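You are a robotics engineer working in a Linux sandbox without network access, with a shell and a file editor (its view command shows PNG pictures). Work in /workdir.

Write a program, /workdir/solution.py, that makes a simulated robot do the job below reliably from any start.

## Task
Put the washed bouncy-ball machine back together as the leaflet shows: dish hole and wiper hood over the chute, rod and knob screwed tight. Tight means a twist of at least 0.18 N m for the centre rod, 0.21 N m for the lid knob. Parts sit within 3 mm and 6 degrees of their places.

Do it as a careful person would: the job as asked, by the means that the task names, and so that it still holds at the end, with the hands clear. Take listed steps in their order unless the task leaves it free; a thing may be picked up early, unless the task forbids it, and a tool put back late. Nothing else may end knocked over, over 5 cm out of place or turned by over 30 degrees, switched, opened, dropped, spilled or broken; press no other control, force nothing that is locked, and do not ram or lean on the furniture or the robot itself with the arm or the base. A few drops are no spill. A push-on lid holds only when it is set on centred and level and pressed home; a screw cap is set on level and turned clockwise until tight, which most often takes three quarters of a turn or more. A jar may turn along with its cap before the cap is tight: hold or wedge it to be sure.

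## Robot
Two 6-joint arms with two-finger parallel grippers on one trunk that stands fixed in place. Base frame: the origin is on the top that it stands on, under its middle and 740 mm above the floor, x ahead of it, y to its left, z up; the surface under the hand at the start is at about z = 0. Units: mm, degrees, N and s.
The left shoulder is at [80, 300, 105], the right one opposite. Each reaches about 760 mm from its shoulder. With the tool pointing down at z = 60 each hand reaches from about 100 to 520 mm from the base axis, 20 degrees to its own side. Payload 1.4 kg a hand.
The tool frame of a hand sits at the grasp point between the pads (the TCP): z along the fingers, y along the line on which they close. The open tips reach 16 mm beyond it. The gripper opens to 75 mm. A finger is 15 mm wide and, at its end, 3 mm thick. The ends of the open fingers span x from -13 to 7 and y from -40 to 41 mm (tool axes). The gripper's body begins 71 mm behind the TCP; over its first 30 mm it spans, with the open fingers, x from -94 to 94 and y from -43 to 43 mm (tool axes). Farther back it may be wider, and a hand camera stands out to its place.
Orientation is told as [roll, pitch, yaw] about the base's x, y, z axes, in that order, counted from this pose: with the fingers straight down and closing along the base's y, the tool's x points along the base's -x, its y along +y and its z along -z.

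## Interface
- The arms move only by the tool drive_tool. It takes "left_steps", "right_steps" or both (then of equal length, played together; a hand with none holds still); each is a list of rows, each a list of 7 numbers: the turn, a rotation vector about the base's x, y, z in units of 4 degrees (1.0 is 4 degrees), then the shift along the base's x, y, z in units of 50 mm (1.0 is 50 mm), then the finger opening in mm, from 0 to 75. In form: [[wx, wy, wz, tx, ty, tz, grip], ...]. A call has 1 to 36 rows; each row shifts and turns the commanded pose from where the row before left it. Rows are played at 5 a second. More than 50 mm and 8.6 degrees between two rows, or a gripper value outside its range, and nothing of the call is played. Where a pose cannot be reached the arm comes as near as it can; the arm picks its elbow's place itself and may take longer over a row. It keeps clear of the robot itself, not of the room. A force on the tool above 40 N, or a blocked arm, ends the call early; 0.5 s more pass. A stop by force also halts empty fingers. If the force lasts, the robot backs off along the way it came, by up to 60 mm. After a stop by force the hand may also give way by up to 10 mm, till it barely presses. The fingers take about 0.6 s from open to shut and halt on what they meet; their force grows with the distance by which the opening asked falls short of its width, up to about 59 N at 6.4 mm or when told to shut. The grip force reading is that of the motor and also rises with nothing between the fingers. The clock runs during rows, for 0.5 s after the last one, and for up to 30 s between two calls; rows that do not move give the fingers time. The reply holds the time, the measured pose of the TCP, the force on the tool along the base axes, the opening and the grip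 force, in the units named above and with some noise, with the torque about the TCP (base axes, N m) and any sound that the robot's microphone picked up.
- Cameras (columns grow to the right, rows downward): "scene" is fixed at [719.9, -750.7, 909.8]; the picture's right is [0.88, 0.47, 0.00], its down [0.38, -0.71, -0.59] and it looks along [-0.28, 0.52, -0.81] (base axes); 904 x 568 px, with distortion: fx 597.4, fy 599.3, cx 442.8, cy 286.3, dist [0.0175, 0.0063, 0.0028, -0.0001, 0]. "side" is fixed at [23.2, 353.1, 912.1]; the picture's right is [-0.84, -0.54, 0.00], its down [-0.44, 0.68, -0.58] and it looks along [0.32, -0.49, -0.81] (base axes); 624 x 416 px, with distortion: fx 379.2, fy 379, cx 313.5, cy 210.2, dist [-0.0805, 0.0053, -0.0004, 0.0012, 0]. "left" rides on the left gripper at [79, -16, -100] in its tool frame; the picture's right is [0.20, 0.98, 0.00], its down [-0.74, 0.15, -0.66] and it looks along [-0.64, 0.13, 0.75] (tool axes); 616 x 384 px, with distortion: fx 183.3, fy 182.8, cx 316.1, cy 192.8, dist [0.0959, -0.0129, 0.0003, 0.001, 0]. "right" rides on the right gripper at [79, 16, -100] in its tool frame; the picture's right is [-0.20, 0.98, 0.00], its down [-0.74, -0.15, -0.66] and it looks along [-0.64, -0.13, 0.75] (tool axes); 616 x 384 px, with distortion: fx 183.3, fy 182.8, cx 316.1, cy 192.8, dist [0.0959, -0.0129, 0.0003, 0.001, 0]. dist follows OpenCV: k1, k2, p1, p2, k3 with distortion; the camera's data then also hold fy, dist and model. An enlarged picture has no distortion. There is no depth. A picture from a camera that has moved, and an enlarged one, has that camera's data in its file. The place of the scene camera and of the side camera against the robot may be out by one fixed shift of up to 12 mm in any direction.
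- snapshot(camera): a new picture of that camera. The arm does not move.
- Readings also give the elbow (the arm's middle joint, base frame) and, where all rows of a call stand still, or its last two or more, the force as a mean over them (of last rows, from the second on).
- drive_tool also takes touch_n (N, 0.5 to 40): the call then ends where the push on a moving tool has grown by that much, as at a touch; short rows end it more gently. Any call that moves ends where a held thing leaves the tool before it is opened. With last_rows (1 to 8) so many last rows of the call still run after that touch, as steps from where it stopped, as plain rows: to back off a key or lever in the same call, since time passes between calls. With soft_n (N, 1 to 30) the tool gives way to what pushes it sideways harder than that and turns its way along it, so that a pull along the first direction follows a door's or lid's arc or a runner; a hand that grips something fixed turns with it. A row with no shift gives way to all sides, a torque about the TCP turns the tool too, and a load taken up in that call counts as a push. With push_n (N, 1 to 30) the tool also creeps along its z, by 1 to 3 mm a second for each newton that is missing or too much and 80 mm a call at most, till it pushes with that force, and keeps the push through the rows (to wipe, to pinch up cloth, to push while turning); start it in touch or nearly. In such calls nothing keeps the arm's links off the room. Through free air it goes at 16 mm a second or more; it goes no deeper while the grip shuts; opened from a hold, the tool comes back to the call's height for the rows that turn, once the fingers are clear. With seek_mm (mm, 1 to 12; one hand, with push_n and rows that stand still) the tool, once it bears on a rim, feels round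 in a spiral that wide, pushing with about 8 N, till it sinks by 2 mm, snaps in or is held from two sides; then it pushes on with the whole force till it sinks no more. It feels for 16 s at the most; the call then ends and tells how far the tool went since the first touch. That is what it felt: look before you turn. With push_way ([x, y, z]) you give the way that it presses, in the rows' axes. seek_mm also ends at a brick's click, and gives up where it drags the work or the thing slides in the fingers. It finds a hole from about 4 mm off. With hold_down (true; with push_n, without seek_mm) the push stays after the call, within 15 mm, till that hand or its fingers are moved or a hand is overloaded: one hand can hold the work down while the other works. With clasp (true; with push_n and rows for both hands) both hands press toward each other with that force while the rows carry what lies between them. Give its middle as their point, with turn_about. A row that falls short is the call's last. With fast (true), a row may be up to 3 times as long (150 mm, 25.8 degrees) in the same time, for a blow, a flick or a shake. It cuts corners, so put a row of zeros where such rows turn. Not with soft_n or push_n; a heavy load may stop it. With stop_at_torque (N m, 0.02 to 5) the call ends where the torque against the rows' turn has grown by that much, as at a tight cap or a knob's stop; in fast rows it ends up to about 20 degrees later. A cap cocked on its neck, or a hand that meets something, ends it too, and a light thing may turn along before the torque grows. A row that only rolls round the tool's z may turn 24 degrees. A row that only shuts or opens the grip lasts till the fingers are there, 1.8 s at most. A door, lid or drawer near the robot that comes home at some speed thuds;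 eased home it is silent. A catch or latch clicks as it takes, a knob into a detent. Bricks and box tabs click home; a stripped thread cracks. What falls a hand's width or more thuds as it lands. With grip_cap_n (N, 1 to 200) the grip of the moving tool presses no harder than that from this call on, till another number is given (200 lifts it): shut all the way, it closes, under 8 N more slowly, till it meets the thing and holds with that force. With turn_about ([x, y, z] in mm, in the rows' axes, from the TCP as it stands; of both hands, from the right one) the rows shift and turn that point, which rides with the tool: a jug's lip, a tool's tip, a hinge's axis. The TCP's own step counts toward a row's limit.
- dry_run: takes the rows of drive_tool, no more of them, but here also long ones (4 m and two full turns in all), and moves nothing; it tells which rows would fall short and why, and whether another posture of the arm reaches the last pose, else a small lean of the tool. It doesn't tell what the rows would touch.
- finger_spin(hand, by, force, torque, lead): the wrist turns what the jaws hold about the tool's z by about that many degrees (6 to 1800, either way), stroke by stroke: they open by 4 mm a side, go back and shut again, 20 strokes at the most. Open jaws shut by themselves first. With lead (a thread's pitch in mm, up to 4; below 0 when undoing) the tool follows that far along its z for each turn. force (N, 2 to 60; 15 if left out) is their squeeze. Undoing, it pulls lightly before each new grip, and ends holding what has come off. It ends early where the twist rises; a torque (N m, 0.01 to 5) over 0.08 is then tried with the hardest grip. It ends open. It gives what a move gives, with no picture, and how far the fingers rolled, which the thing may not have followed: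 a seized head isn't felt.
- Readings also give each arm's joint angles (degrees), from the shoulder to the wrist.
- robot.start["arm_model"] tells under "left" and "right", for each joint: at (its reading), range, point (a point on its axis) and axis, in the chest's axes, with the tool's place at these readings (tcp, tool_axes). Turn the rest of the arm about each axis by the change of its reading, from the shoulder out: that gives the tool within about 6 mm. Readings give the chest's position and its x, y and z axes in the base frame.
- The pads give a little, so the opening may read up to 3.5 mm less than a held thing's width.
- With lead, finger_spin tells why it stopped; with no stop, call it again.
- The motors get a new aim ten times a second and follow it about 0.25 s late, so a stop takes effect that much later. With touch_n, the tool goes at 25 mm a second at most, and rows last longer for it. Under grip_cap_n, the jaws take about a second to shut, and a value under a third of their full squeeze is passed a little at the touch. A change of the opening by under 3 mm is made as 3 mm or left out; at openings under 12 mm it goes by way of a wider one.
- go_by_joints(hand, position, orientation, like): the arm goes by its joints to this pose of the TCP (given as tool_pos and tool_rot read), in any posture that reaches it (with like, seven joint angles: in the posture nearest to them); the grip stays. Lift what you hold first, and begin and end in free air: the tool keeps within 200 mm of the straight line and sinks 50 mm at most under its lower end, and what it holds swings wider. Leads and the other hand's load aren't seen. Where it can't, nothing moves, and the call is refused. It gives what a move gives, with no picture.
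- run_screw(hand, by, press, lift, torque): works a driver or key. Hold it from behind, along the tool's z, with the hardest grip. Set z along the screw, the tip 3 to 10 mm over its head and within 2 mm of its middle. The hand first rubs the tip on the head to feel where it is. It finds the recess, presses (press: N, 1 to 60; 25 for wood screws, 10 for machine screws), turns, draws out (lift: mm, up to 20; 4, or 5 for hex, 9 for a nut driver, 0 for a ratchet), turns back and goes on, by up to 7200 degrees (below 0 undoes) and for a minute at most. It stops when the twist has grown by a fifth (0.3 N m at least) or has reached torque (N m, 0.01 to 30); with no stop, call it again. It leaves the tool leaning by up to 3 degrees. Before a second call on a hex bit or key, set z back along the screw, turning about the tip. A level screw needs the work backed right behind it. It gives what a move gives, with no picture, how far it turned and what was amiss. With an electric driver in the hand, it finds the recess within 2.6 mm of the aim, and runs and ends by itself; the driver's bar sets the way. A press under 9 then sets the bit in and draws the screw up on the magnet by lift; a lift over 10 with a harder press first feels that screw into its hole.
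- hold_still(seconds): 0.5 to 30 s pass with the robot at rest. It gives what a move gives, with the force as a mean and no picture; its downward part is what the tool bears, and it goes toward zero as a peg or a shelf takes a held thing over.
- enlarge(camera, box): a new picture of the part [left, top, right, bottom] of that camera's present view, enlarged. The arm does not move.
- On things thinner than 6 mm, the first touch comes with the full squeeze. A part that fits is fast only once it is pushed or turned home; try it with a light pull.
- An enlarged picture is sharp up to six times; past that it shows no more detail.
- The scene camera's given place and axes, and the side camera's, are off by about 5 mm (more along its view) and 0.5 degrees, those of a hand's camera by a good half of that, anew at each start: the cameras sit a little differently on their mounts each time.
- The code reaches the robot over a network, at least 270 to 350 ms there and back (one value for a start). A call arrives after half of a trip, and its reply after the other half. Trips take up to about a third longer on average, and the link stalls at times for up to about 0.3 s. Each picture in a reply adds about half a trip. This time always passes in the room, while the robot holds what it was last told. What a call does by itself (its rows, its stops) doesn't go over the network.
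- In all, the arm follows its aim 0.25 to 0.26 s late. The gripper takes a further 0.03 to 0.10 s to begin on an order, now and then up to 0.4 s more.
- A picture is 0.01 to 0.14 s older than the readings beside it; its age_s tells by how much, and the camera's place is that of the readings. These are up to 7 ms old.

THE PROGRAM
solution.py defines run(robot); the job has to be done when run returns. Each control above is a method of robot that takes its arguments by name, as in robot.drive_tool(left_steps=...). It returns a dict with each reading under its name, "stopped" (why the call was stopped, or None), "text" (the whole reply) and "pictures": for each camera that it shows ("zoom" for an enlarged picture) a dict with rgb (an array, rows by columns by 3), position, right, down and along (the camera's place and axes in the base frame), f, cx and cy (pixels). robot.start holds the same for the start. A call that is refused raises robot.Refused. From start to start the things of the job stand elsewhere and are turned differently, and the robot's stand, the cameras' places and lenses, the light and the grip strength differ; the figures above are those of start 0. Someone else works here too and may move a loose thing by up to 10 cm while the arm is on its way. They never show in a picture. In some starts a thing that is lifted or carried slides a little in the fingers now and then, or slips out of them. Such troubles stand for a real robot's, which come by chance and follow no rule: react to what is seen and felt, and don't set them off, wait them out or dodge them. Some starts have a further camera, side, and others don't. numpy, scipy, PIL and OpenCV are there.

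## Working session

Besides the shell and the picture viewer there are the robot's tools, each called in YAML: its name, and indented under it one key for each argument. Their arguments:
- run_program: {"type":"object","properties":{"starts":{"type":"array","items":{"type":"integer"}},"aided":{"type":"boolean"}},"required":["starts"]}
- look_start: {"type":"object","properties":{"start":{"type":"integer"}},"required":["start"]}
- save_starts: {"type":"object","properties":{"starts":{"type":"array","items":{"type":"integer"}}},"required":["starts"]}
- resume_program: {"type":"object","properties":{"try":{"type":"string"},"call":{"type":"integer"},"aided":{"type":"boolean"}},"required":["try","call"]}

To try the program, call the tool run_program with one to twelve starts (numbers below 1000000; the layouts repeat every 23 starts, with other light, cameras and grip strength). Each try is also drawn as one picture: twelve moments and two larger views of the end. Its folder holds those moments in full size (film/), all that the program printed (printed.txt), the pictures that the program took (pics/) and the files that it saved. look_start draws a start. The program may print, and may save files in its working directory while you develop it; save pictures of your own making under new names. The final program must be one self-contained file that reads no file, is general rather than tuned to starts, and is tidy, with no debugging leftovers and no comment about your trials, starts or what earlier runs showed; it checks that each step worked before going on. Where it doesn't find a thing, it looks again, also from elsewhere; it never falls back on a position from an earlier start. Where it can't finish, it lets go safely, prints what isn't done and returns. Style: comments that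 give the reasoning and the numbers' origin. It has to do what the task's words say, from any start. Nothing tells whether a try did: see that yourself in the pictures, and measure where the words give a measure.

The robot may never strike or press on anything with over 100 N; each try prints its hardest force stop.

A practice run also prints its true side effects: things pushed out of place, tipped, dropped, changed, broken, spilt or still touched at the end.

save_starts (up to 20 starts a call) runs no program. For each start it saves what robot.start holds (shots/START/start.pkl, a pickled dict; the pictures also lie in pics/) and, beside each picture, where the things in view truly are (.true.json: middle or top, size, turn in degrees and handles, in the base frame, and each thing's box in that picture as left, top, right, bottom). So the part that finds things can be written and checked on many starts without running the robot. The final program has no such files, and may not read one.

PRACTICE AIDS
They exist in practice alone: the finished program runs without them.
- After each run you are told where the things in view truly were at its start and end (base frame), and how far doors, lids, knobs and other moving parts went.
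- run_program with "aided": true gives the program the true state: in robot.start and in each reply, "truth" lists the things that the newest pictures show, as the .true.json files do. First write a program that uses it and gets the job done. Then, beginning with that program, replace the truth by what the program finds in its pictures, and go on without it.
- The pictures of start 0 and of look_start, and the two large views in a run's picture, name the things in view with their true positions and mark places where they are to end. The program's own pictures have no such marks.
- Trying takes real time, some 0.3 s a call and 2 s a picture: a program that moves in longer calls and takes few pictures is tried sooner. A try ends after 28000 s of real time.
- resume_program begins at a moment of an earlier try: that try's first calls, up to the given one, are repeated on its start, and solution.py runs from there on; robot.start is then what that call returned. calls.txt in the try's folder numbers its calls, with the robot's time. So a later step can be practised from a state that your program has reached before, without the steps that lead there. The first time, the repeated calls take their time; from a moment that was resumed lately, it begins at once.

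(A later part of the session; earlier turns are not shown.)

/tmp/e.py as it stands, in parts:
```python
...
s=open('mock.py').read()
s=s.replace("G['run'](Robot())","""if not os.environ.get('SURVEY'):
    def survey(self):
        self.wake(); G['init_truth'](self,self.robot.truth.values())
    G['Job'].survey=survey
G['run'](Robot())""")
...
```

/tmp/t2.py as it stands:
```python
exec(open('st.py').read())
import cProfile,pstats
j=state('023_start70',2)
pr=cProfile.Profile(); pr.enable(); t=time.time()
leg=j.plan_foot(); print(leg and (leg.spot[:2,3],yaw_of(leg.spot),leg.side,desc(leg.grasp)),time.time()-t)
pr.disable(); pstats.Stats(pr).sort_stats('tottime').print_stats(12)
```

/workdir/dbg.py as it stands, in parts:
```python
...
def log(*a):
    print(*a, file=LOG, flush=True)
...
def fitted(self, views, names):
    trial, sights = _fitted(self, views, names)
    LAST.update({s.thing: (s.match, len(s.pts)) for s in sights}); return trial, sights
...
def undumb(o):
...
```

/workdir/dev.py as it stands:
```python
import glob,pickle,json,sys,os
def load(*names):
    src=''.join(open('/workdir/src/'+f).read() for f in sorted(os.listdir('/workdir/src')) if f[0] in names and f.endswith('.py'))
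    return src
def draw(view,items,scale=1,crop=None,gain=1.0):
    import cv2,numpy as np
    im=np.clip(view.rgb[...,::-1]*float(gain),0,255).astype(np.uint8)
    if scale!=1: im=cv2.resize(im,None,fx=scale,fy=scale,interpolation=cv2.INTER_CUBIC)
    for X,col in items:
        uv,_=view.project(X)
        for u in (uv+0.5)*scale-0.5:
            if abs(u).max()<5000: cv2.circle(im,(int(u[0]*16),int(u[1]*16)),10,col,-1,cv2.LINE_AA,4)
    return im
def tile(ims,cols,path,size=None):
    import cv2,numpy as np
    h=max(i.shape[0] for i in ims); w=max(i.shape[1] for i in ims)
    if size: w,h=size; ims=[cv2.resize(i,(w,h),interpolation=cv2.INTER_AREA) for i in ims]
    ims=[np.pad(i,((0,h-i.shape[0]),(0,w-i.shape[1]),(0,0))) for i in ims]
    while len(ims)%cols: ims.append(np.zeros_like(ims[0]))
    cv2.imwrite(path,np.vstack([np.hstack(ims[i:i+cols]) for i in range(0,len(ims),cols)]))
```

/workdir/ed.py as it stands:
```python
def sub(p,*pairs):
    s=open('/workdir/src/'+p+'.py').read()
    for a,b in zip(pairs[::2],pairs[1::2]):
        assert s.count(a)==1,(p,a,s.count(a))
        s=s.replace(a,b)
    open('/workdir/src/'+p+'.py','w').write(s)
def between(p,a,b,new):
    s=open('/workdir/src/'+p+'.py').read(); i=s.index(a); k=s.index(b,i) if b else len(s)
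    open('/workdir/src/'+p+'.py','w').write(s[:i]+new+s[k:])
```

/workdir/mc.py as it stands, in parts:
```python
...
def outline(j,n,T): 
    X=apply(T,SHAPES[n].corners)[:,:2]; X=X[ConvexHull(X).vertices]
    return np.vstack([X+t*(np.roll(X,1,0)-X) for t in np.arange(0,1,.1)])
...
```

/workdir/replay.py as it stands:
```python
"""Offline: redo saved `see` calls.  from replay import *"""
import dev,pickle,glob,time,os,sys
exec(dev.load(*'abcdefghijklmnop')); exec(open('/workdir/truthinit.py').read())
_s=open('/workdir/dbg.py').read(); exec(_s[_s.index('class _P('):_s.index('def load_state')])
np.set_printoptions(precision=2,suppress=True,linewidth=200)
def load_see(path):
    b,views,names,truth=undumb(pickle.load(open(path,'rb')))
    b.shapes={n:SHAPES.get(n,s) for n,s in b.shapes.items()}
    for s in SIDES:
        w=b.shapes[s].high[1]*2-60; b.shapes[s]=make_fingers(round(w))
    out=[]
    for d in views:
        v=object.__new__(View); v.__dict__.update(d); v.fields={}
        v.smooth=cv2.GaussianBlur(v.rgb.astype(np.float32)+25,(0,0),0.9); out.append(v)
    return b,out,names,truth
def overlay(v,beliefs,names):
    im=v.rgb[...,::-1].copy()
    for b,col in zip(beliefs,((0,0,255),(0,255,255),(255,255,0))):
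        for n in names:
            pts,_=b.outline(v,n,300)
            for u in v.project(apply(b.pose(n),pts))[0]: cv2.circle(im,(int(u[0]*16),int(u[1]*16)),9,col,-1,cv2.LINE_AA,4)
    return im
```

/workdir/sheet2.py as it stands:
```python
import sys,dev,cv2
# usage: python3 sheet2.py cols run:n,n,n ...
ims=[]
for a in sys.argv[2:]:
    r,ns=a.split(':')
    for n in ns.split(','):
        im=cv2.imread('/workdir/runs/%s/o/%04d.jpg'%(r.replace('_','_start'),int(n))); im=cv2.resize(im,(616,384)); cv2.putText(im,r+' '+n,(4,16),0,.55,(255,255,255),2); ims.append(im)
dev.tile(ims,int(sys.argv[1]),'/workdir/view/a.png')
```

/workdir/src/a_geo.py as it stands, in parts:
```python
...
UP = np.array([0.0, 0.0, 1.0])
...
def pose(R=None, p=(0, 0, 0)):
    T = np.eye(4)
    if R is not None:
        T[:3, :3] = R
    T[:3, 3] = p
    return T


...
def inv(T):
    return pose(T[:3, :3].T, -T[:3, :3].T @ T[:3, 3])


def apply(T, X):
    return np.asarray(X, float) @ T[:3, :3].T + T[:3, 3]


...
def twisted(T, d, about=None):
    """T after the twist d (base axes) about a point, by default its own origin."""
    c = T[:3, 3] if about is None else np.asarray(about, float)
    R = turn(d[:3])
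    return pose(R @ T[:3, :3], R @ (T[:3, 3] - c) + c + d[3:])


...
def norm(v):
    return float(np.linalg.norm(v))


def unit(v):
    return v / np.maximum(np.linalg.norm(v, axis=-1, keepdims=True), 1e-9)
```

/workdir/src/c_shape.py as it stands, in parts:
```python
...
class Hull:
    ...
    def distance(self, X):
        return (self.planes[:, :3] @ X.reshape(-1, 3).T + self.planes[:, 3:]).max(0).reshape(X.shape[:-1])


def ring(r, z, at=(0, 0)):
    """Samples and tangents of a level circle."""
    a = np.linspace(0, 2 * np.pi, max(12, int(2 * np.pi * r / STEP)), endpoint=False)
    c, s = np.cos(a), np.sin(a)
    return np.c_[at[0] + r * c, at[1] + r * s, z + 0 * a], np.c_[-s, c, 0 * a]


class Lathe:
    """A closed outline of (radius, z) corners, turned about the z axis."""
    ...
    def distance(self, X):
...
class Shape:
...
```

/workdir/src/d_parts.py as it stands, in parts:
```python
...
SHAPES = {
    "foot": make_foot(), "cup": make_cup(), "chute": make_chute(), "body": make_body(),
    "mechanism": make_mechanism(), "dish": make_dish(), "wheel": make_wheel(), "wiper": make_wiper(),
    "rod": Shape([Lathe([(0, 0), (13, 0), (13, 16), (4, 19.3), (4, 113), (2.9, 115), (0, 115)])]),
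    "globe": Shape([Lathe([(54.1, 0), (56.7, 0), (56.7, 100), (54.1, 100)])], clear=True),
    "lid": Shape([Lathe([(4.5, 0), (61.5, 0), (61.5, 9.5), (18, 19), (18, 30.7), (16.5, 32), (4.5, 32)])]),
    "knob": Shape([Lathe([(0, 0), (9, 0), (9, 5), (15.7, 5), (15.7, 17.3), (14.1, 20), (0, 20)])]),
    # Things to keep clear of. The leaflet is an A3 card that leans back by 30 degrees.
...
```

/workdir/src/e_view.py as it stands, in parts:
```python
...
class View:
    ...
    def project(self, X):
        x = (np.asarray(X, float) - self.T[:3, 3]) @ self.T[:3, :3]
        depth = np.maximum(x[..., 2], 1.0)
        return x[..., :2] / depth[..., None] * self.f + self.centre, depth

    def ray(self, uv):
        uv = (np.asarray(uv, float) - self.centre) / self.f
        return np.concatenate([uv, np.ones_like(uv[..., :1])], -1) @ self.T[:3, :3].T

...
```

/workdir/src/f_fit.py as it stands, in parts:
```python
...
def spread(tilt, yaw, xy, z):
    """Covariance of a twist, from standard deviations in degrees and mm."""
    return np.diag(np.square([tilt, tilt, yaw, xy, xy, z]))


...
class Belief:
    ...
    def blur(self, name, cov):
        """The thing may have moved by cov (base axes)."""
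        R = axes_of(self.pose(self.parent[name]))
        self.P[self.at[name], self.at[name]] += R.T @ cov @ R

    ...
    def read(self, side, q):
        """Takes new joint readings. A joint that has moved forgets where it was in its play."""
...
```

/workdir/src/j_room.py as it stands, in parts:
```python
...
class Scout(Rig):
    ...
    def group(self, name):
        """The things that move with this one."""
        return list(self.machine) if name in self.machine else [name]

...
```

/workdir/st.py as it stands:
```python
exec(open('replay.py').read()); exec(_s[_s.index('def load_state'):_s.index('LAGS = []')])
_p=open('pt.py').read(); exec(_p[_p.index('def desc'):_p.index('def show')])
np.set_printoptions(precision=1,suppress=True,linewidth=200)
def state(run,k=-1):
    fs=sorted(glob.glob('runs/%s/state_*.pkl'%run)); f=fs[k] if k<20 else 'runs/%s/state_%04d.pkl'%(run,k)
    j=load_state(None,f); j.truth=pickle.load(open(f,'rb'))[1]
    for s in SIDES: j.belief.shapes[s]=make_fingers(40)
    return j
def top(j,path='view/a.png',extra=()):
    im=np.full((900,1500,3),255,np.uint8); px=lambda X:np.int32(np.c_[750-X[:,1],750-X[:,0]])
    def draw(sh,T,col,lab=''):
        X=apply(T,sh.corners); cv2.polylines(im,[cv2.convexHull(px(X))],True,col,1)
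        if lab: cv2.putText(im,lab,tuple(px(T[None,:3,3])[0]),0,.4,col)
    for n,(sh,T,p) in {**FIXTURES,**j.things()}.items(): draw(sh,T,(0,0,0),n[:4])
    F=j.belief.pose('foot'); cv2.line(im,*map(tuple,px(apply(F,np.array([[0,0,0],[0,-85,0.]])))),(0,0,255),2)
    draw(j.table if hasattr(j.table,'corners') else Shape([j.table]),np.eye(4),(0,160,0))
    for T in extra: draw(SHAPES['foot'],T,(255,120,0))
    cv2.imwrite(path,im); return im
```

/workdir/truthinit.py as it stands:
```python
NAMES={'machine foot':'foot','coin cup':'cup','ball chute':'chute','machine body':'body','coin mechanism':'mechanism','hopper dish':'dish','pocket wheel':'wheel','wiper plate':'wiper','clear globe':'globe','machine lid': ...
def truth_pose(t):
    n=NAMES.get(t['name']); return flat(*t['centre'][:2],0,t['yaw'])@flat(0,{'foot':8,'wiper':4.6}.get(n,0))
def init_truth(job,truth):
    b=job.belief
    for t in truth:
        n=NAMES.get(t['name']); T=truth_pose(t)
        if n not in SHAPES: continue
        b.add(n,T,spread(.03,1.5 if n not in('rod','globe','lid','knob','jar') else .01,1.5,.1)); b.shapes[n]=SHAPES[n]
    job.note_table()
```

View /workdir/view/a.png

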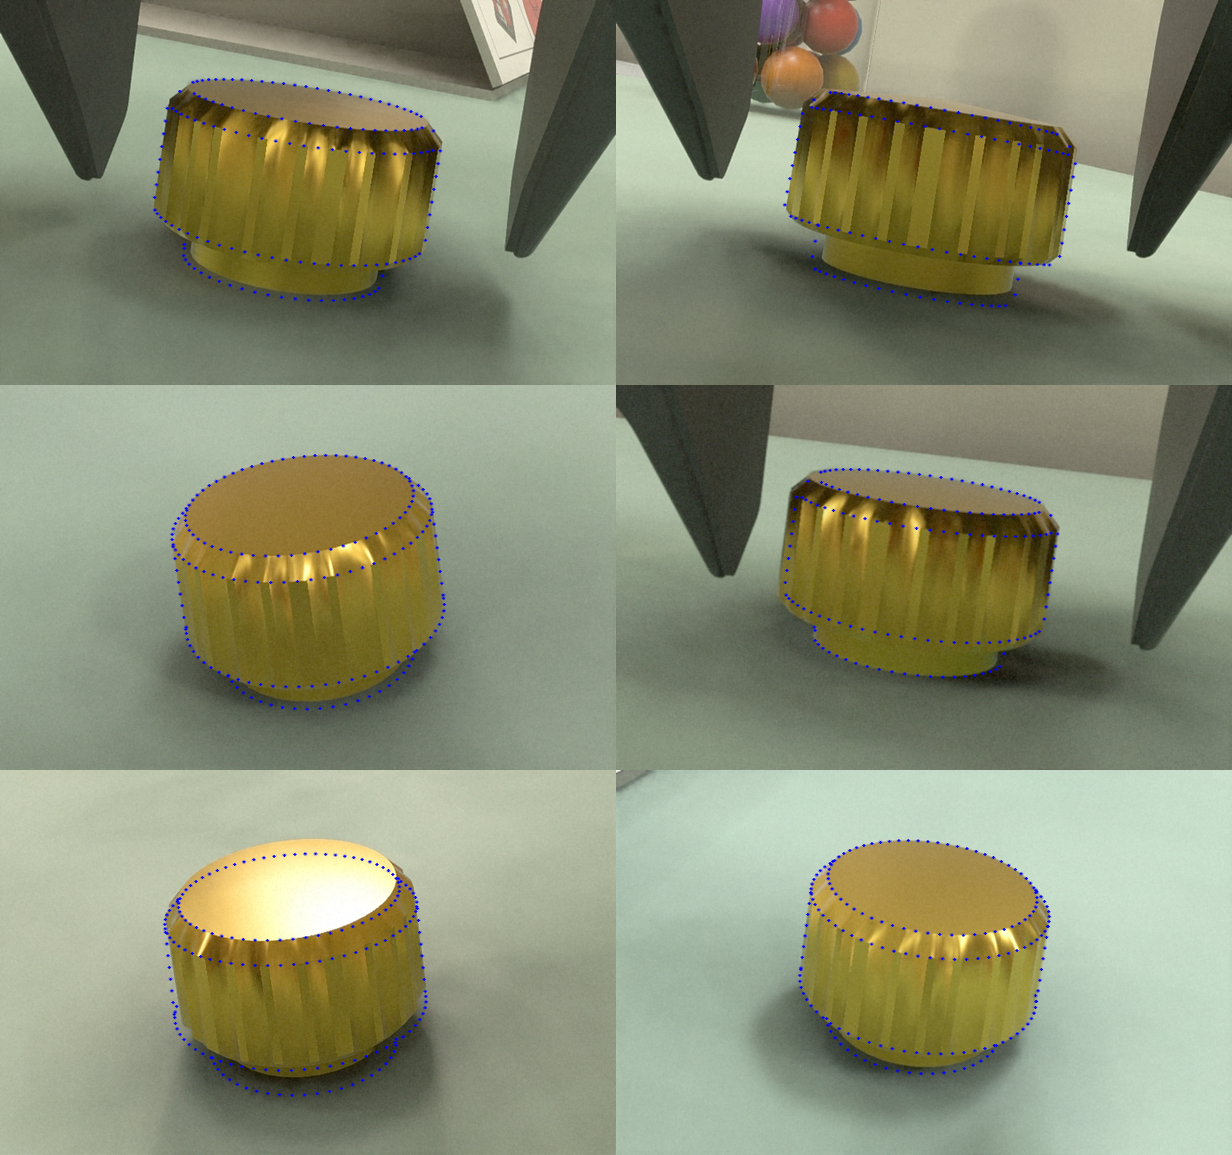

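```bash
cd /workdir; cat > /tmp/t.py <<'E'
exec(open('replay.py').read())
import re
from scipy.optimize import least_squares
data=[]
for run in ('114','92','103','106','99','104','105','113'):
    L=open('runs/025_start%s/log.txt'%run).read()
    ns=[int(m.group(1)) for m in re.finditer(r' see #(\d+) (?:left|right) [\d.]+s knob[!]* [\d.]+/\d+ err',L)]
    for n in ([ns[-3]] if run!='114' else [922,938]):
        b,vs,names,truth=load_see('runs/025_start%s/v/%04d.pkl'%(run,n)); v=vs[0]; v.T=b.pose(v.camera)
        l=np.log(cv2.GaussianBlur(v.rgb.astype(np.float32)+3,(0,0),.8)); y=l[...,0]-l[...,2]
        m=(y>0.42).astype(np.uint8); m=cv2.morphologyEx(m,cv2.MORPH_CLOSE,np.ones((5,5)))
        c=v.project(apply(b.pose('knob'),[0,0,10]))[0]
        cs=[k for k in cv2.findContours(m,cv2.RETR_EXTERNAL,cv2.CHAIN_APPROX_NONE)[0] if cv2.pointPolygonTest(k,tuple(map(float,c)),False)>0]
        if cs: data.append((run,n,b.pose('knob'),v,cs[0][::8,0].astype(float)))
def outl(p):
    rc,hc,rb,h1,h2,rt,H=p; R=15.85
    return [(0,0),(rc,0),(rc,hc),(rb,hc),(R,h1),(R,h2),(rt,H),(0,H)]
class Lz(Lathe):
    def __init__(s,o): s.a=np.array(o,float); s.b=np.roll(s.a,-1,0)
def res(x):
    L=Lz(outl(x[:7])); out=[]
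    for i,(_,_,T0,v,c) in enumerate(data):
        d=x[7+6*i:13+6*i]; T=twisted(T0,d); B=inv(T); eye=apply(B,v.T[:3,3]); r=unit(v.ray(c))@B[:3,:3].T
        t0=norm(eye-[0,0,10]); X=eye+r[:,None]*(t0+np.arange(-18,18,.25))[:,None]
        out+= [L.distance(X).min(1)+0.05, d*[.3,.3,1,.005,.005,.005]]
    return np.concatenate(out)
x=np.r_[11,4,15,5,17.5,14,20,np.zeros(6*len(data))]
from scipy.sparse import lil_matrix
n=[len(d[4])+6 for d in data]; S=lil_matrix((sum(n),len(x))); S[:,:7]=1; k=0
for i,m in enumerate(n): S[k:k+m,7+6*i:13+6*i]=1; k+=m
r=least_squares(res,x,loss='soft_l1',f_scale=.12,jac_sparsity=S,diff_step=None,max_nfev=60); x=r.x; print(x[:7],np.median(np.abs(r.fun)))
ims=[]; sh=Shape([Lathe(outl(x[:7]))])
for i,(run,n,T0,v,c) in enumerate(data[:6]):
    T=twisted(T0,x[7+6*i:13+6*i]); im=np.clip(255*(v.rgb[...,::-1]/255.)**0.7,0,255).astype(np.uint8)
    pts,_=v.outline(sh,T)
    for u in v.project(apply(T,pts))[0]: cv2.circle(im,(int(u[0]*16),int(u[1]*16)),14,(255,0,0),-1,cv2.LINE_AA,4)
    for u in c: cv2.circle(im,(int(u[0]*16),int(u[1]*16)),10,(0,0,255),-1,cv2.LINE_AA,4)
    ims.append(im[::-1,::-1][40:350,100:520]); print(run,x[7+6*i:13+6*i])
dev.tile(ims,3,'view/a.png')
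E
time python3 - < /tmp/t.py
```

```text
[11.3   3.89 15.09  5.1  16.81 14.53 18.55] 0.071257511356049
114 [-1.09 -0.21  0.    0.44  1.32  0.87]
114 [  5.96  11.97  -0.   -13.72 -13.07   3.95]
92 [ 0.02 -1.57 -0.   -0.81 -0.38  1.36]
103 [ 1.39 -0.78 -0.   -0.45 -1.26  1.4 ]
106 [ 0.06 -0.93  0.   -0.22  0.64  1.02]
99 [-1.56 -0.05  0.    0.29 -2.64  0.3 ]
real	0m14.543s
user	0m14.553s
sys	0m0.136s
```

View /workdir/view/a.png

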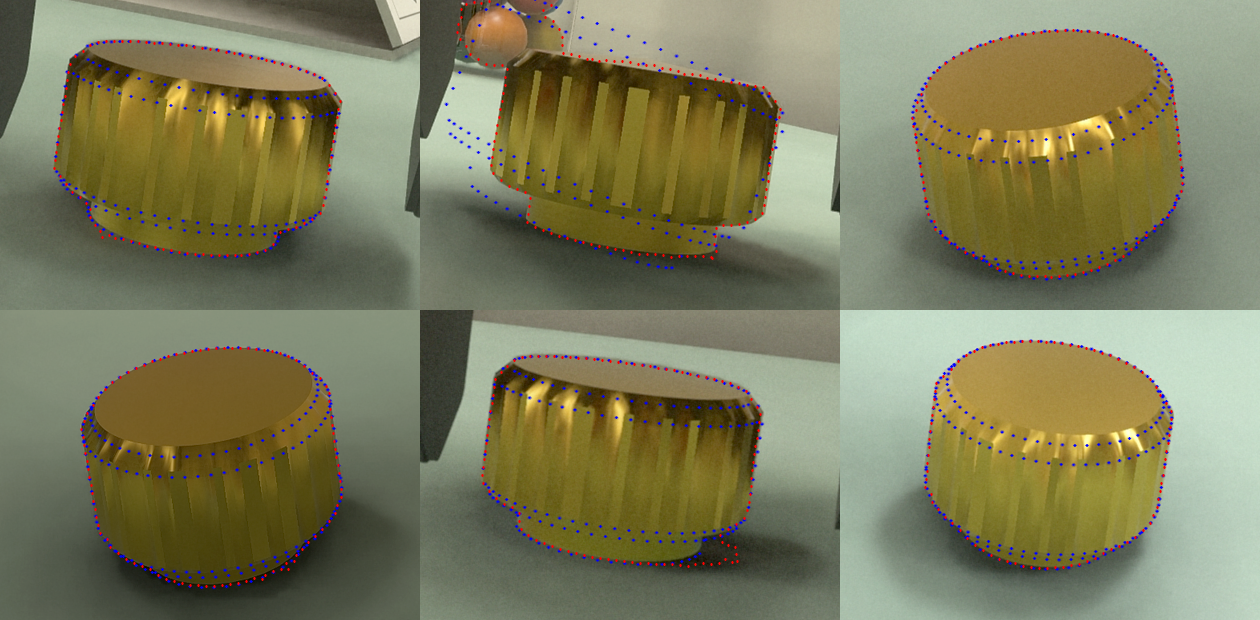

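```bash
cd /workdir; python3 - <<'E'
s=open('/tmp/t.py').read()
s=s.replace("[922,938]","[922]")
s=s[:s.index("ims=[]; sh=")]+'''
# add the near edge of the top face
def top_edge(v,T,rt,H):
    P,tn=ring(rt,H); eye=apply(inv(T),v.T[:3,3]); near=unit(P[:,:2])@unit(eye[:2])>0.3; P,tn=P[near],tn[near]
    uv=v.project(apply(T,P))[0]; al=unit(v.project(apply(T,P+tn))[0]-uv); nr=al[:,::-1]*[1,-1]
    up=np.sign(nr@(v.project(apply(T,[0,0,H]))[0]-uv.mean(0)))[:,None]*nr
    out=[]
    ref=cv2.remap(v.smooth,np.float32(uv+up*18)[None],None,cv2.INTER_LINEAR)[0]
    for u,n in zip(uv,up):
        s=np.arange(24,-10,-.5); line=cv2.remap(v.smooth,np.float32(u+s[:,None]*n)[None],None,cv2.INTER_LINEAR)[0]
        g=np.linalg.norm(np.diff(np.log(line),axis=0),axis=1); k=np.flatnonzero(g>0.018)
        if len(k):
            k=k[0]
            while k+1<len(g) and g[k+1]>g[k]: k+=1
            out.append(u+(s[k]-.25)*n)
    return np.array(out)
tops=[top_edge(v,twisted(T0,x[7+6*i:13+6*i]),x[5],x[6]) for i,(_,_,T0,v,c) in enumerate(data)]
def res2(x):
    L=Lz(outl(x[:7])); out=[]
    for i,(_,_,T0,v,c) in enumerate(data):
        d=x[7+6*i:13+6*i]; T=twisted(T0,d); B=inv(T); eye=apply(B,v.T[:3,3]); r=unit(v.ray(c))@B[:3,:3].T
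        t0=norm(eye-[0,0,10]); X=eye+r[:,None]*(t0+np.arange(-18,18,.25))[:,None]
        uv=v.project(apply(T,np.c_[x[5]*np.cos(A),x[5]*np.sin(A),x[6]+0*A]))[0]
        e=np.sqrt((np.linalg.norm(tops[i][:,None]-uv,axis=-1).min(1)*t0/v.f)**2+.002)
        out+= [L.distance(X).min(1)+0.05, 2*e, d*[.3,.3,1,.005,.005,.005]]
    return np.concatenate(out)
A=np.linspace(0,2*np.pi,1500)
n=[len(d[4])+6+len(t) for d,t in zip(data,tops)]; S=lil_matrix((sum(n),len(x))); S[:,:7]=1; k=0
for i,m in enumerate(n): S[k:k+m,7+6*i:13+6*i]=1; k+=m
r=least_squares(res2,x,loss='cauchy',f_scale=.2,jac_sparsity=S,max_nfev=100); x=r.x; print(x[:7],np.median(np.abs(r.fun)))
'''+s[s.index("ims=[]; sh="):].replace("for u in c:","for u in np.vstack([c,tops[i]]):")
open('/tmp/t2.py','w').write(s)
E
time python3 - < /tmp/t2.py
```

```text
[11.09  3.77 14.85  5.19 17.11 14.07 19.24] 0.05254850327465839
[11.06  3.83 14.84  5.18 17.12 13.95 19.29] 0.07415313125477319
114 [ 0.33  0.1  -0.    0.43  1.37  0.51]
92 [-0.11 -0.03 -0.01 -1.19 -0.39  1.14]
103 [ 0.03 -0.02  0.03 -0.58 -1.52  1.2 ]
106 [ 0.15  0.34  0.01 -0.12  0.64  0.66]
99 [ 0.02  0.08 -0.    0.23 -2.3   0.12]
104 [-0.3  -0.07 -0.01  0.3  -0.58  0.58]
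real	0m41.270s
user	0m41.342s
sys	0m0.104s
```

View /workdir/view/a.png

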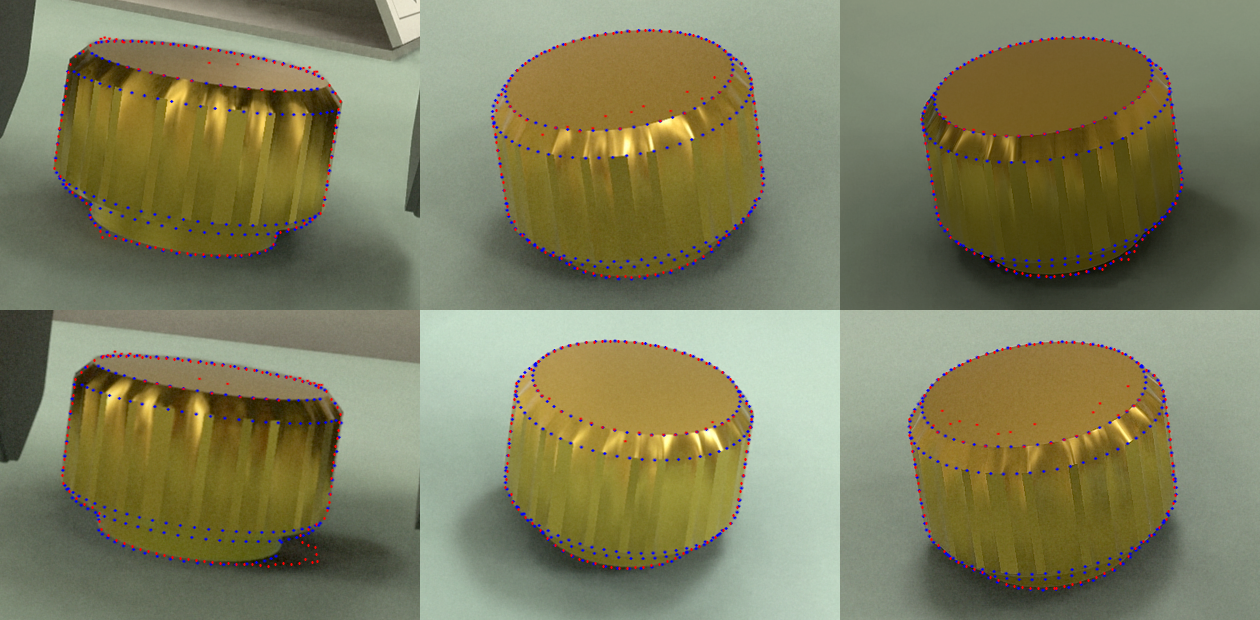

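```bash
cd /workdir; cat > /tmp/t.py <<'E'
exec(open('replay.py').read())
import re
base=np.array([(0,0),(11.06,0),(11.06,3.83),(14.84,3.83),(15.85,5.18),(15.85,17.12),(13.95,19.29),(0,19.29)])
old=SHAPES['knob']
for run in ('114','92','103','106','99','104','105','113','111'):
    L=open('runs/025_start%s/log.txt'%run).read()
    ms=[m for m in re.finditer(r' see #(\d+) (?:left|right) [\d.]+s knob [\d.]+/\d+;.*TRUE \[(.*?)\]',L)]
    for m in ms[:1]+[m for m in ms if abs(float(m.group(2).split()[2]))<.5][:1]:
        n=int(m.group(1)); out=[]
        for sh in (old,Shape([Lathe(base)]),Shape([Lathe(base*1.037)])):
            b,vs,names,truth=load_see('runs/025_start%s/v/%04d.pkl'%(run,n)); b.shapes['knob']=sh
            b.blur('knob',spread(2,2,3,3)); b.blur('foot',spread(.1,1,2,1))
            t,s=b.fitted(vs,names); t,s=t.fitted(vs,names)
            k=t.pose('knob','foot'); cam=unit(t.pose(vs[0].camera,'foot')[:3,3]*[1,1,0])
            e=k[:3,3]-[0,0,260]-np.array(m.group(2).split(),float)
            out.append('%.2f toward %.1f z %.1f'%(s[0].match,e@cam,e[2]))
        print(run,n,m.group(2).ljust(16),' | '.join(out))
E
time python3 - < /tmp/t.py
```

```text
114 946 -1.3 -4.1 36.    0.59 toward -3.2 z -1.0 | 0.72 toward -0.5 z 0.4 | 0.70 toward -5.3 z -0.5
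114 955 0.3 0.1 0.       0.68 toward -2.4 z -0.6 | 0.78 toward -1.0 z 0.2 | 0.79 toward -5.9 z -0.5
92 880  5.5 -1.5 29.    0.57 toward -6.5 z 1.6 | 0.77 toward -1.2 z 1.5 | 0.76 toward -6.1 z 0.4
92 893 0.1 0.1 0.       0.72 toward -1.0 z 0.0 | 0.80 toward -0.3 z 0.9 | 0.79 toward -5.1 z -0.4
103 832 -4.2  1.  34.    0.73 toward -0.8 z -0.6 | 0.80 toward -0.7 z 0.2 | 0.79 toward -5.9 z -1.4
103 845 -0.1  0.5  0.    0.73 toward -0.7 z -0.4 | 0.79 toward -0.9 z 0.3 | 0.79 toward -5.9 z -1.2
106 832  1.4  0.4 35.    0.62 toward -0.6 z -0.0 | 0.71 toward -0.9 z 0.7 | 0.71 toward -5.8 z -0.8
106 845 0.  0.1 0.       0.67 toward -0.7 z -0.4 | 0.76 toward -1.1 z 0.3 | 0.77 toward -6.0 z -1.0
99 928  2.  -2.3 34.    0.69 toward 0.0 z -0.6 | 0.78 toward -0.7 z -0.1 | 0.79 toward -5.6 z -1.5
99 939 -0.1  0.1  0.    0.71 toward -0.6 z -0.9 | 0.77 toward -0.3 z -0.1 | 0.79 toward -5.3 z -1.5
104 1157  0.4  0.2 35.    0.67 toward -0.4 z -1.0 | 0.79 toward -0.5 z -0.3 | 0.78 toward -5.6 z -1.9
104 1168 -0.5  0.   0.    0.73 toward -0.0 z -0.9 | 0.83 toward 0.0 z -0.1 | 0.80 toward -4.8 z -1.7
105 883  1.2  3.  35.    0.59 toward -4.2 z -1.1 | 0.74 toward -1.6 z 0.1 | 0.75 toward -6.6 z -1.3
105 892  0.1 -0.   0.    0.70 toward -1.8 z -0.7 | 0.80 toward -1.2 z 0.2 | 0.79 toward -6.2 z -1.2
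113 855  2.9  1.  36.    0.68 toward -0.7 z -0.6 | 0.79 toward -0.2 z 0.2 | 0.79 toward -5.4 z -1.4
113 870 0.  0.2 0.       0.70 toward -1.6 z -0.5 | 0.81 toward 0.0 z 0.5 | 0.82 toward -5.3 z -0.9
111 966 -3.6  3.5 33.    0.65 toward -2.2 z 0.0 | 0.78 toward -2.7 z 0.6 | 0.80 toward -7.7 z -1.1
111 975 -0.   0.1  0.    0.68 toward -2.8 z -0.6 | 0.83 toward -2.4 z 0.2 | 0.82 toward -7.4 z -1.3
real	0m25.707s
user	0m44.554s
sys	0m0.287s
```

```bash
cd /workdir; python3 - <<'E'
exec(open('ed.py').read())
sub('d_parts','''[(0, 0), (9, 0), (9, 5), (15.7, 5), (15.7, 17.3), (14.1, 20), (0, 20)]''','''[(0, 0), (11, 0), (11, 3.8), (14.7, 3.8), (15.75, 5.1), (15.75, 17), (13.9, 19.2), (0, 19.2)]''')
E
cat > /tmp/t.py <<'E'
exec(open('replay.py').read())
import re,collections
R=collections.defaultdict(list)
for d in sorted(glob.glob('runs/025_*')):
    L=open(d+'/log.txt').read()
    cnt=collections.Counter()
    for m in re.finditer(r' see #(\d+) (left|right) [\d.]+s (\w+) ([\d.]+)/\d+; foot.*TRUE \[(.*?)\] yaw (\S+) tilt (\S+) \(#(\d+)\) BELIEF \[(.*?)\]',L):
        n=int(m.group(1)); k=m.group(3)
        if n!=int(m.group(8)) or cnt[k]>7: continue
        cnt[k]+=1
        T=np.array(m.group(5).split(),float); B=np.array(m.group(9).split(),float)
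        if T[2]>70 or float(m.group(7))>2.5: continue
        b,vs,names,truth=undumb(pickle.load(open('%s/v/%04d.pkl'%(d,n),'rb')))
        cam=unit((b.pose(m.group(2)+' eye','foot')-b.pose(names[0],'foot'))[:3,3]*[1,1,0]); e=B[:3]-T
        R[names[0]].append((e@cam,e@np.cross(UP,cam),e[2],float(m.group(4)),int(d.split('start')[1])))
for k,v in R.items():
    v=np.array(v); print(k.ljust(10),len(v),'mean',v[:,:4].mean(0),'sd',v[:,:4].std(0),' worst runs',[(int(r),round(v[v[:,4]==r,0].mean(),1)) for r in np.unique(v[:,4]) if abs(v[v[:,4]==r,0].mean())>1.2])
E
time python3 - < /tmp/t.py
```

```text
cup        52 mean [-0.13 -0.2  -0.19  0.85] sd [1.41 0.54 1.37 0.06]  worst runs [(113, np.float64(-3.6))]
chute      72 mean [ 0.19 -0.09  0.21  0.84] sd [0.64 0.49 0.34 0.12]  worst runs []
body       43 mean [-0.32 -0.06 -0.24  0.85] sd [1.32 0.55 0.44 0.09]  worst runs [(94, np.float64(2.4)), (104, np.float64(-2.1)), (105, np.float64(-1.8))]
mechanism  39 mean [ 1.14 -0.13  1.07  0.71] sd [0.91 0.5  0.64 0.03]  worst runs [(94, np.float64(2.0)), (104, np.float64(2.0)), (113, np.float64(1.9)), (114, np.float64(2.2))]
dish       41 mean [-0.01  0.08  0.04  0.72] sd [0.63 0.34 0.34 0.05]  worst runs []
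wheel      36 mean [0.31 0.16 0.73 0.93] sd [0.52 0.33 0.31 0.02]  worst runs []
wiper      50 mean [0.12 0.13 0.18 0.85] sd [0.48 0.46 0.29 0.04]  worst runs []
rod        37 mean [-1.46 -0.26 -0.68  0.78] sd [0.81 0.92 0.35 0.08]  worst runs [(92, np.float64(-2.1)), (99, np.float64(-1.9)), (103, np.float64(-1.4)), (104, np.float64(-1.7)), (111, np.float64(-1.9)), (113, np.float64(-1.7)), (114, np.float64(-1.7))]
globe      28 mean [ 1.1  -0.2   0.6   0.59] sd [0.7  0.77 0.31 0.06]  worst runs [(106, np.float64(1.5)), (113, np.float64(1.5)), (114, np.float64(2.4))]
lid        44 mean [ 0.53 -0.44  0.76  0.82] sd [0.91 0.73 0.38 0.06]  worst runs [(113, np.float64(1.6)), (114, np.float64(1.7))]
knob       37 mean [-0.84 -0.26 -0.33  0.65] sd [0.84 0.74 0.39 0.07]  worst runs [(105, np.float64(-1.5)), (111, np.float64(-2.1)), (114, np.float64(-2.1))]
real	0m1.220s
user	0m0.875s
sys	0m0.160s
```

```bash
cd /workdir; grep -n "== LEG\|!! TROUBLE\|>> find\|>> fell" runs/025_start95/log.txt | cut -c1-170 | head -30; a=$(grep -n ">> insert" runs/025_start95/log.txt | head -1 | cut -d: -f1); sed -n "$a,+42p" runs/025_start95/log.txt | cut -c1-200
```

```text
39:== LEG #64 cup right g 8 lean 44 low 17 w 56 cost 1.3 seat 36s
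115:!! TROUBLE in insert: Trouble("the cup doesn't go in")
124:== LEG #134 cup right g 8 lean 44 low 17 w 56 cost 3.3 seat 0s
183:!! TROUBLE in insert: Trouble("the cup doesn't go in")
192:== LEG #190 cup right g 8 lean 44 low 17 w 56 cost 5.3 seat 1s
251:!! TROUBLE in insert: Trouble("the cup doesn't go in")
260:== LEG #246 cup right g 8 lean 44 low 17 w 56 cost 7.3 seat 1s
267:>> find #250 right knob
323:!! TROUBLE in insert: Trouble("the cup doesn't go in")
332:== LEG #304 cup right g 8 lean 44 low 17 w 56 cost 9.3 seat 1s
404:!! TROUBLE in insert: Trouble("the cup doesn't go in")
413:== LEG #372 cup right g 8 lean 44 low 17 w 56 cost 11.3 seat 1s
470:!! TROUBLE in insert: Trouble("the cup doesn't go in")
479:== LEG #426 cup right g 8 lean 44 low 17 w 56 cost 13.3 seat 1s
516:== LEG #451 chute left g 17 lean 0 low 12 w 38 cost 10.6 [168.  72. 120.] 1s
553:== LEG #480 chute left g 86 lean 20 low 8 w 2.5 cost 6.4 seat 1s
609:== LEG #522 body left g 52 lean 52 low 76 w 3.4 cost 1.8 seat 0s
665:== LEG #565 mechanism left g 29 lean -10 low 39 w 12.1 cost 7.2 [156.  12.  30.] 1s
682:!! TROUBLE in pick: Trouble('the left hand was stopped: stopped in row 11 (left hand): the held thing left the tool; the commanded pose is now the measured one')
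686:>> fell_in #580 left mechanism
688:>> find #580 left mechanism
773:!! TROUBLE in find: Trouble("can't find the mechanism")
>> insert #78 cup
>> approach #78 right  foot
  #79 t200 driv r n8  [133.4, -49.4, 69.3] F [0.6, 1.7, 0.2] M [-0.01, 0.02, -0.03] w 55.1  
  #80 t208 driv r n36  [138.1, -80.4, 84.7] F [-0.2, -3.1, -1.7] M [0.05, 0.07, 0.12] w 55.1  
  #81 t212 driv r n16  [199.8, -108.2, 91.3] F [0.3, 0.1, 0.0] M [0.0, -0.01, 0.05] w 55.1  
 see #82 right 0.2s foot 0.75/632 TRUE [-188.   142.    49.1] yaw 1 tilt 11 (#82) BELIEF [-186.   141.3   49.7    0.6   -5.1   -9. ]
 see #83 right 0.3s  
  #84 t219 driv r n20  [340.1, 81.1, 73.2] F [-1.9, -2.7, -0.5] M [-0.04, -0.02, -0.05] w 55.1  
 see #85 right 0.4s cup 0.84/322; foot 0.68/380 TRUE [-0.   2.  28.1] yaw 0 tilt 1 (#85) BELIEF [ 0.1  2.5 28.5  0.3 -0.1  0.4]
  #86 t222 driv r n4  [342.2, 82.1, 73.4] F [-0.7, -0.6, 0.4] M [-0.07, -0.02, -0.04] w 55.1  
  #87 t225 driv r n10  [342.9, 82.6, 60.3] F [-0.1, 1.0, 0.2] M [-0.02, 0.0, -0.06] w 55.1  
 see #88 right 0.4s cup 0.75/315; foot 0.64/312 TRUE [ 1.  -1.  15.1] yaw 0 tilt 1 (#88) BELIEF [ 2.  -0.  15.8  0.4 -0.3 -0.4]
  #89 t228 driv r n9  [343.0, 82.3, 56.7] F [-1.1, -0.2, 0.8] M [-0.02, 0.03, -0.01] w 55.1  
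 see #90 right 0.4s cup 0.85/318; foot 0.57/289 TRUE [ 1.  -1.  12.1] yaw -1 tilt 0 (#90) BELIEF [ 1.2  0.2 11.7 -0.   0.   0.1]
  #91 t232 driv r n10  [343.1, 80.0, 51.8] F [0.4, 1.2, 0.3] M [0.01, -0.02, -0.02] w 55.1  
 see #92 right 0.3s cup 0.75/320; foot 0.54/275 TRUE [-2.  -1.   7.1] yaw -1 tilt 0 (#92) BELIEF [-1.1  0.1  6.9 -0.1  0.3  0.2]
  #93 t236 driv r n12  [342.5, 79.8, 56.4] F [0.3, 0.6, -0.8] M [-0.04, 0.0, -0.01] w 55.1  
 see #94 right 0.4s cup 0.84/318; foot 0.60/290 TRUE [-2.  -1.  11.1] yaw -1 tilt 0 (#94) BELIEF [-1.4  0.2 11.3 -0.2  0.3  0.3]
  #95 t238 driv r n3  [342.7, 80.8, 54.0] F [0.4, 0.3, -0.3] M [0.01, 0.0, 0.01] w 55.1  
  #96 t240 driv r n3  [343.1, 81.8, 52.6] F [-0.4, 1.1, 0.9] M [-0.06, 0.03, -0.02] w 55.1  
  #97 t241 driv r n3  [342.8, 81.9, 51.0] F [0.8, 0.5, 1.1] M [-0.07, 0.02, 0.05] w 55.1  
>> sway #97 cup   
  #98 t247 driv r n28  [340.9, 81.7, 46.0] F [-0.1, -2.8, -0.4] M [0.08, 0.03, 0.07] w 55.1  
  #99 t249 driv r n3  [341.5, 82.3, 45.2] F [0.8, 1.0, 0.4] M [-0.05, 0.11, 0.06] w 55.1  
>> sway #99 cup   
  #100 t255 driv r n28  [341.5, 81.8, 44.7] F [-0.7, -2.5, 2.7] M [0.06, 0.0, 0.06] w 55.1  
 see #101 right 0.5s cup 0.88/212; foot 0.60/258 TRUE [0.  0.  0.1] yaw 0 tilt 0 (#101) BELIEF [ 1.1 -4.2 -2.2 -0.2  4.2  0.3]
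  #102 t259 driv r n12  [336.0, 79.4, 63.1] F [0.3, 2.8, 0.1] M [-0.02, 0.04, -0.01] w 55.1  
 see #103 right 0.7s cup 0.70/328; foot 0.58/331 TRUE [-3.   4.  18.1] yaw 0 tilt 4 (#103) BELIEF [-1.1 -1.3 18.8  4.1  1.2 -1. ]
  #104 t263 driv r n10  [335.0, 81.6, 60.0] F [0.3, -0.3, 0.4] M [0.03, 0.03, 0.01] w 55.1  
 see #105 right 0.5s cup 0.57/348; foot 0.59/346 TRUE [-2.   5.  15.1] yaw -5 tilt 5 (#105) BELIEF [-0.2 -0.6 16.2 -0.1 -0.1  0.3]
  #106 t267 driv r n9  [335.4, 82.0, 55.6] F [0.5, 1.3, 0.4] M [0.02, 0.04, 0.04] w 55.1  
 see #107 right 0.4s cup 0.73/342; foot 0.59/273 TRUE [-1.   5.  10.1] yaw -5 tilt 5 (#107) BELIEF [ 0.4 -1.  11.8 -0.1 -0.6  0.2]
  #108 t269 driv r n3  [334.7, 81.8, 54.0] F [-0.1, -4.4, 0.4] M [-0.02, 0.09, 0.06] w 55.1  
  #109 t270 driv r n3  [335.5, 81.4, 53.8] F [-1.4, -0.9, 1.4] M [-0.03, 0.04, 0.02] w 55.1  
>> sway #109 cup   
  #110 t277 driv r n28  [334.3, 82.1, 53.7] F [-0.6, -0.7, 2.0] M [0.05, 0.03, 0.0] w 55.1  
  #111 t280 driv r n10  [333.8, 80.0, 57.9] F [0.8, 0.2, -0.8] M [0.06, -0.03, -0.02] w 55.1  
 see #112 right 0.6s cup 0.69/320; foot 0.57/315 TRUE [-3.   7.  12.1] yaw -4 tilt 4 (#112) BELIEF [-1.6  1.7 13.5 -1.1  0.4  0.8]
  #113 t283 driv r n9  [335.0, 81.4, 55.6] F [-0.2, 1.1, 0.7] M [-0.03, 0.01, -0.02] w 55.1  
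 see #114 right 0.3s cup 0.72/187; foot 0.56/299 TRUE [-1.   6.  11.1] yaw -3 tilt 5 (#114) BELIEF [ 0.4  0.4 11.9 -0.1 -0.4  0.2]
  #115 t287 driv r n10  [335.5, 81.6, 54.2] F [0.5, 3.1, 1.8] M [-0.08, 0.05, 0.02] w 55.1  
 see #116 right 0.5s cup 0.69/204; foot 0.54/294 TRUE [-0.   6.   9.1] yaw -3 tilt 4 (#116) BELIEF [ 1.   0.5 10.1  0.2  0.7  0.1]
```

```bash
cd /workdir; python3 sheet2.py 2 025_95:85,92,101,103,105,112; a=$(grep -n ">> insert" runs/025_start113/log.txt | head -1 | cut -d: -f1); sed -n "$a,+75p" runs/025_start113/log.txt | grep -v driv | cut -c1-200
```

```text
>> insert #55 cup
>> approach #55 right  foot
 see #58 right 0.5s foot 0.75/545 TRUE [ -4.8   3.  180.1] yaw 1 tilt 19 (#58) BELIEF [-10.9  10.8 178.1   0.3  12.4  16.4]
 see #59 right 0.3s  
 see #61 right 0.7s cup 0.84/265; foot 0.72/255 TRUE [ 0.  -4.  36.1] yaw -1 tilt 2 (#61) BELIEF [-0.1 -0.4 32.5  0.2 -0.1  0.8]
 see #64 right 0.9s cup 0.86/262; foot 0.72/214 TRUE [ 0.  -4.  16.1] yaw -1 tilt 2 (#64) BELIEF [ 0.2 -0.6 12.8 -0.3 -0.4 -0. ]
>> sway #68 cup   
 see #71 right 0.7s cup 0.87/260; foot 0.71/209 TRUE [-1.4 -6.4 21.1] yaw 0 tilt 3 (#71) BELIEF [-2.1 -2.3 16.8  0.5 -0.4 -0.2]
 see #73 right 0.4s cup 0.87/258; foot 0.71/195 TRUE [-1.4 -6.4 16.1] yaw 0 tilt 3 (#73) BELIEF [-1.9 -2.4 12.1  0.5 -0.2 -0.2]
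 see #75 right 0.6s cup 0.87/253; foot 0.74/213 TRUE [ 2.2 -4.5 13.1] yaw -1 tilt 3 (#75) BELIEF [ 2.  -0.9  9.2  0.1 -0.2 -0.4]
 see #77 right 0.3s cup 0.86/251; foot 0.71/222 TRUE [-0.5 -2.1 19.1] yaw -1 tilt 2 (#77) BELIEF [-0.9  2.  14.9 -0.   0.3  0. ]
 see #79 right 0.4s cup 0.67/257; foot 0.72/211 TRUE [ 2.2 -4.5 14.1] yaw -1 tilt 2 (#79) BELIEF [ 1.9 -0.4  9.9 -0.1  0.1 -0.4]
>> sway #83 cup   
>> sway #84 cup   
 see #86 right 0.6s cup 0.86/255; foot 0.72/189 TRUE [ 0.  -4.   8.1] yaw -1 tilt 2 (#86) BELIEF [-0.7 -0.6  3.7 -0.2 -0.4  0.4]
 see #88 right 0.5s cup 0.86/254; foot 0.71/225 TRUE [-0.2 -3.  20.1] yaw -1 tilt 2 (#88) BELIEF [-0.7  1.  16.1 -0.1 -0.2  0.3]
 see #90 right 0.3s cup 0.86/247; foot 0.71/221 TRUE [ 0.7 -2.8 17.1] yaw -1 tilt 2 (#90) BELIEF [ 0.5  1.5 13.1 -0.1  0.2  0. ]
 see #92 right 0.5s cup 0.85/259; foot 0.71/217 TRUE [ 1.  -3.8 16.1] yaw -1 tilt 2 (#92) BELIEF [ 0.7  0.4 12.2 -0.2  0.  -0. ]
>> sway #96 cup   
 see #99 right 0.5s cup 0.85/257; foot 0.72/222 TRUE [ 0.  -4.  20.1] yaw -1 tilt 3 (#99) BELIEF [-0.3  0.1 15.4 -0.2 -0.4 -0.1]
 see #101 right 0.3s cup 0.76/260; foot 0.71/208 TRUE [ 0.  -4.  16.1] yaw -1 tilt 2 (#101) BELIEF [-0.4  0.1 11.4 -0.1 -0.2  0. ]
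>> sway #105 cup   
 see #108 right 0.5s cup 0.87/250; foot 0.71/225 TRUE [ 0.  -4.  22.1] yaw -1 tilt 3 (#108) BELIEF [-0.7  0.2 17.6 -0.3 -0.4 -0.2]
!! TROUBLE in insert: Trouble("the cup doesn't go in")
>> recover #108 cup
 see #111 right 1.2s cup 0.93/347 err[1.7 2.9 0.4] yaw-2.3 tilt27.3/27.0 
 see #112 right 0.4s foot 0.74/536 TRUE [ -8.2   0.1 195.1] yaw 2 tilt 27 (#112) BELIEF [-14.9   5.4 196.4  -0.2  13.9  23.3]
== state 0112 at call 112
>> next_leg #112
<< next_leg <<run_path>.Leg object at 0x7f7ace89baf0>
== LEG #112 cup right g 59 lean 0 low 24 w 56 cost 6.7 seat 1s
>> insert #112 cup
>> approach #112 right  foot
 see #114 right 0.3s foot 0.75/535 TRUE [ -6.    3.7 174.1] yaw 2 tilt 21 (#114) BELIEF [-11.1   7.9 174.3   0.3  11.9  16.9]
 see #115 right 0.3s  
```

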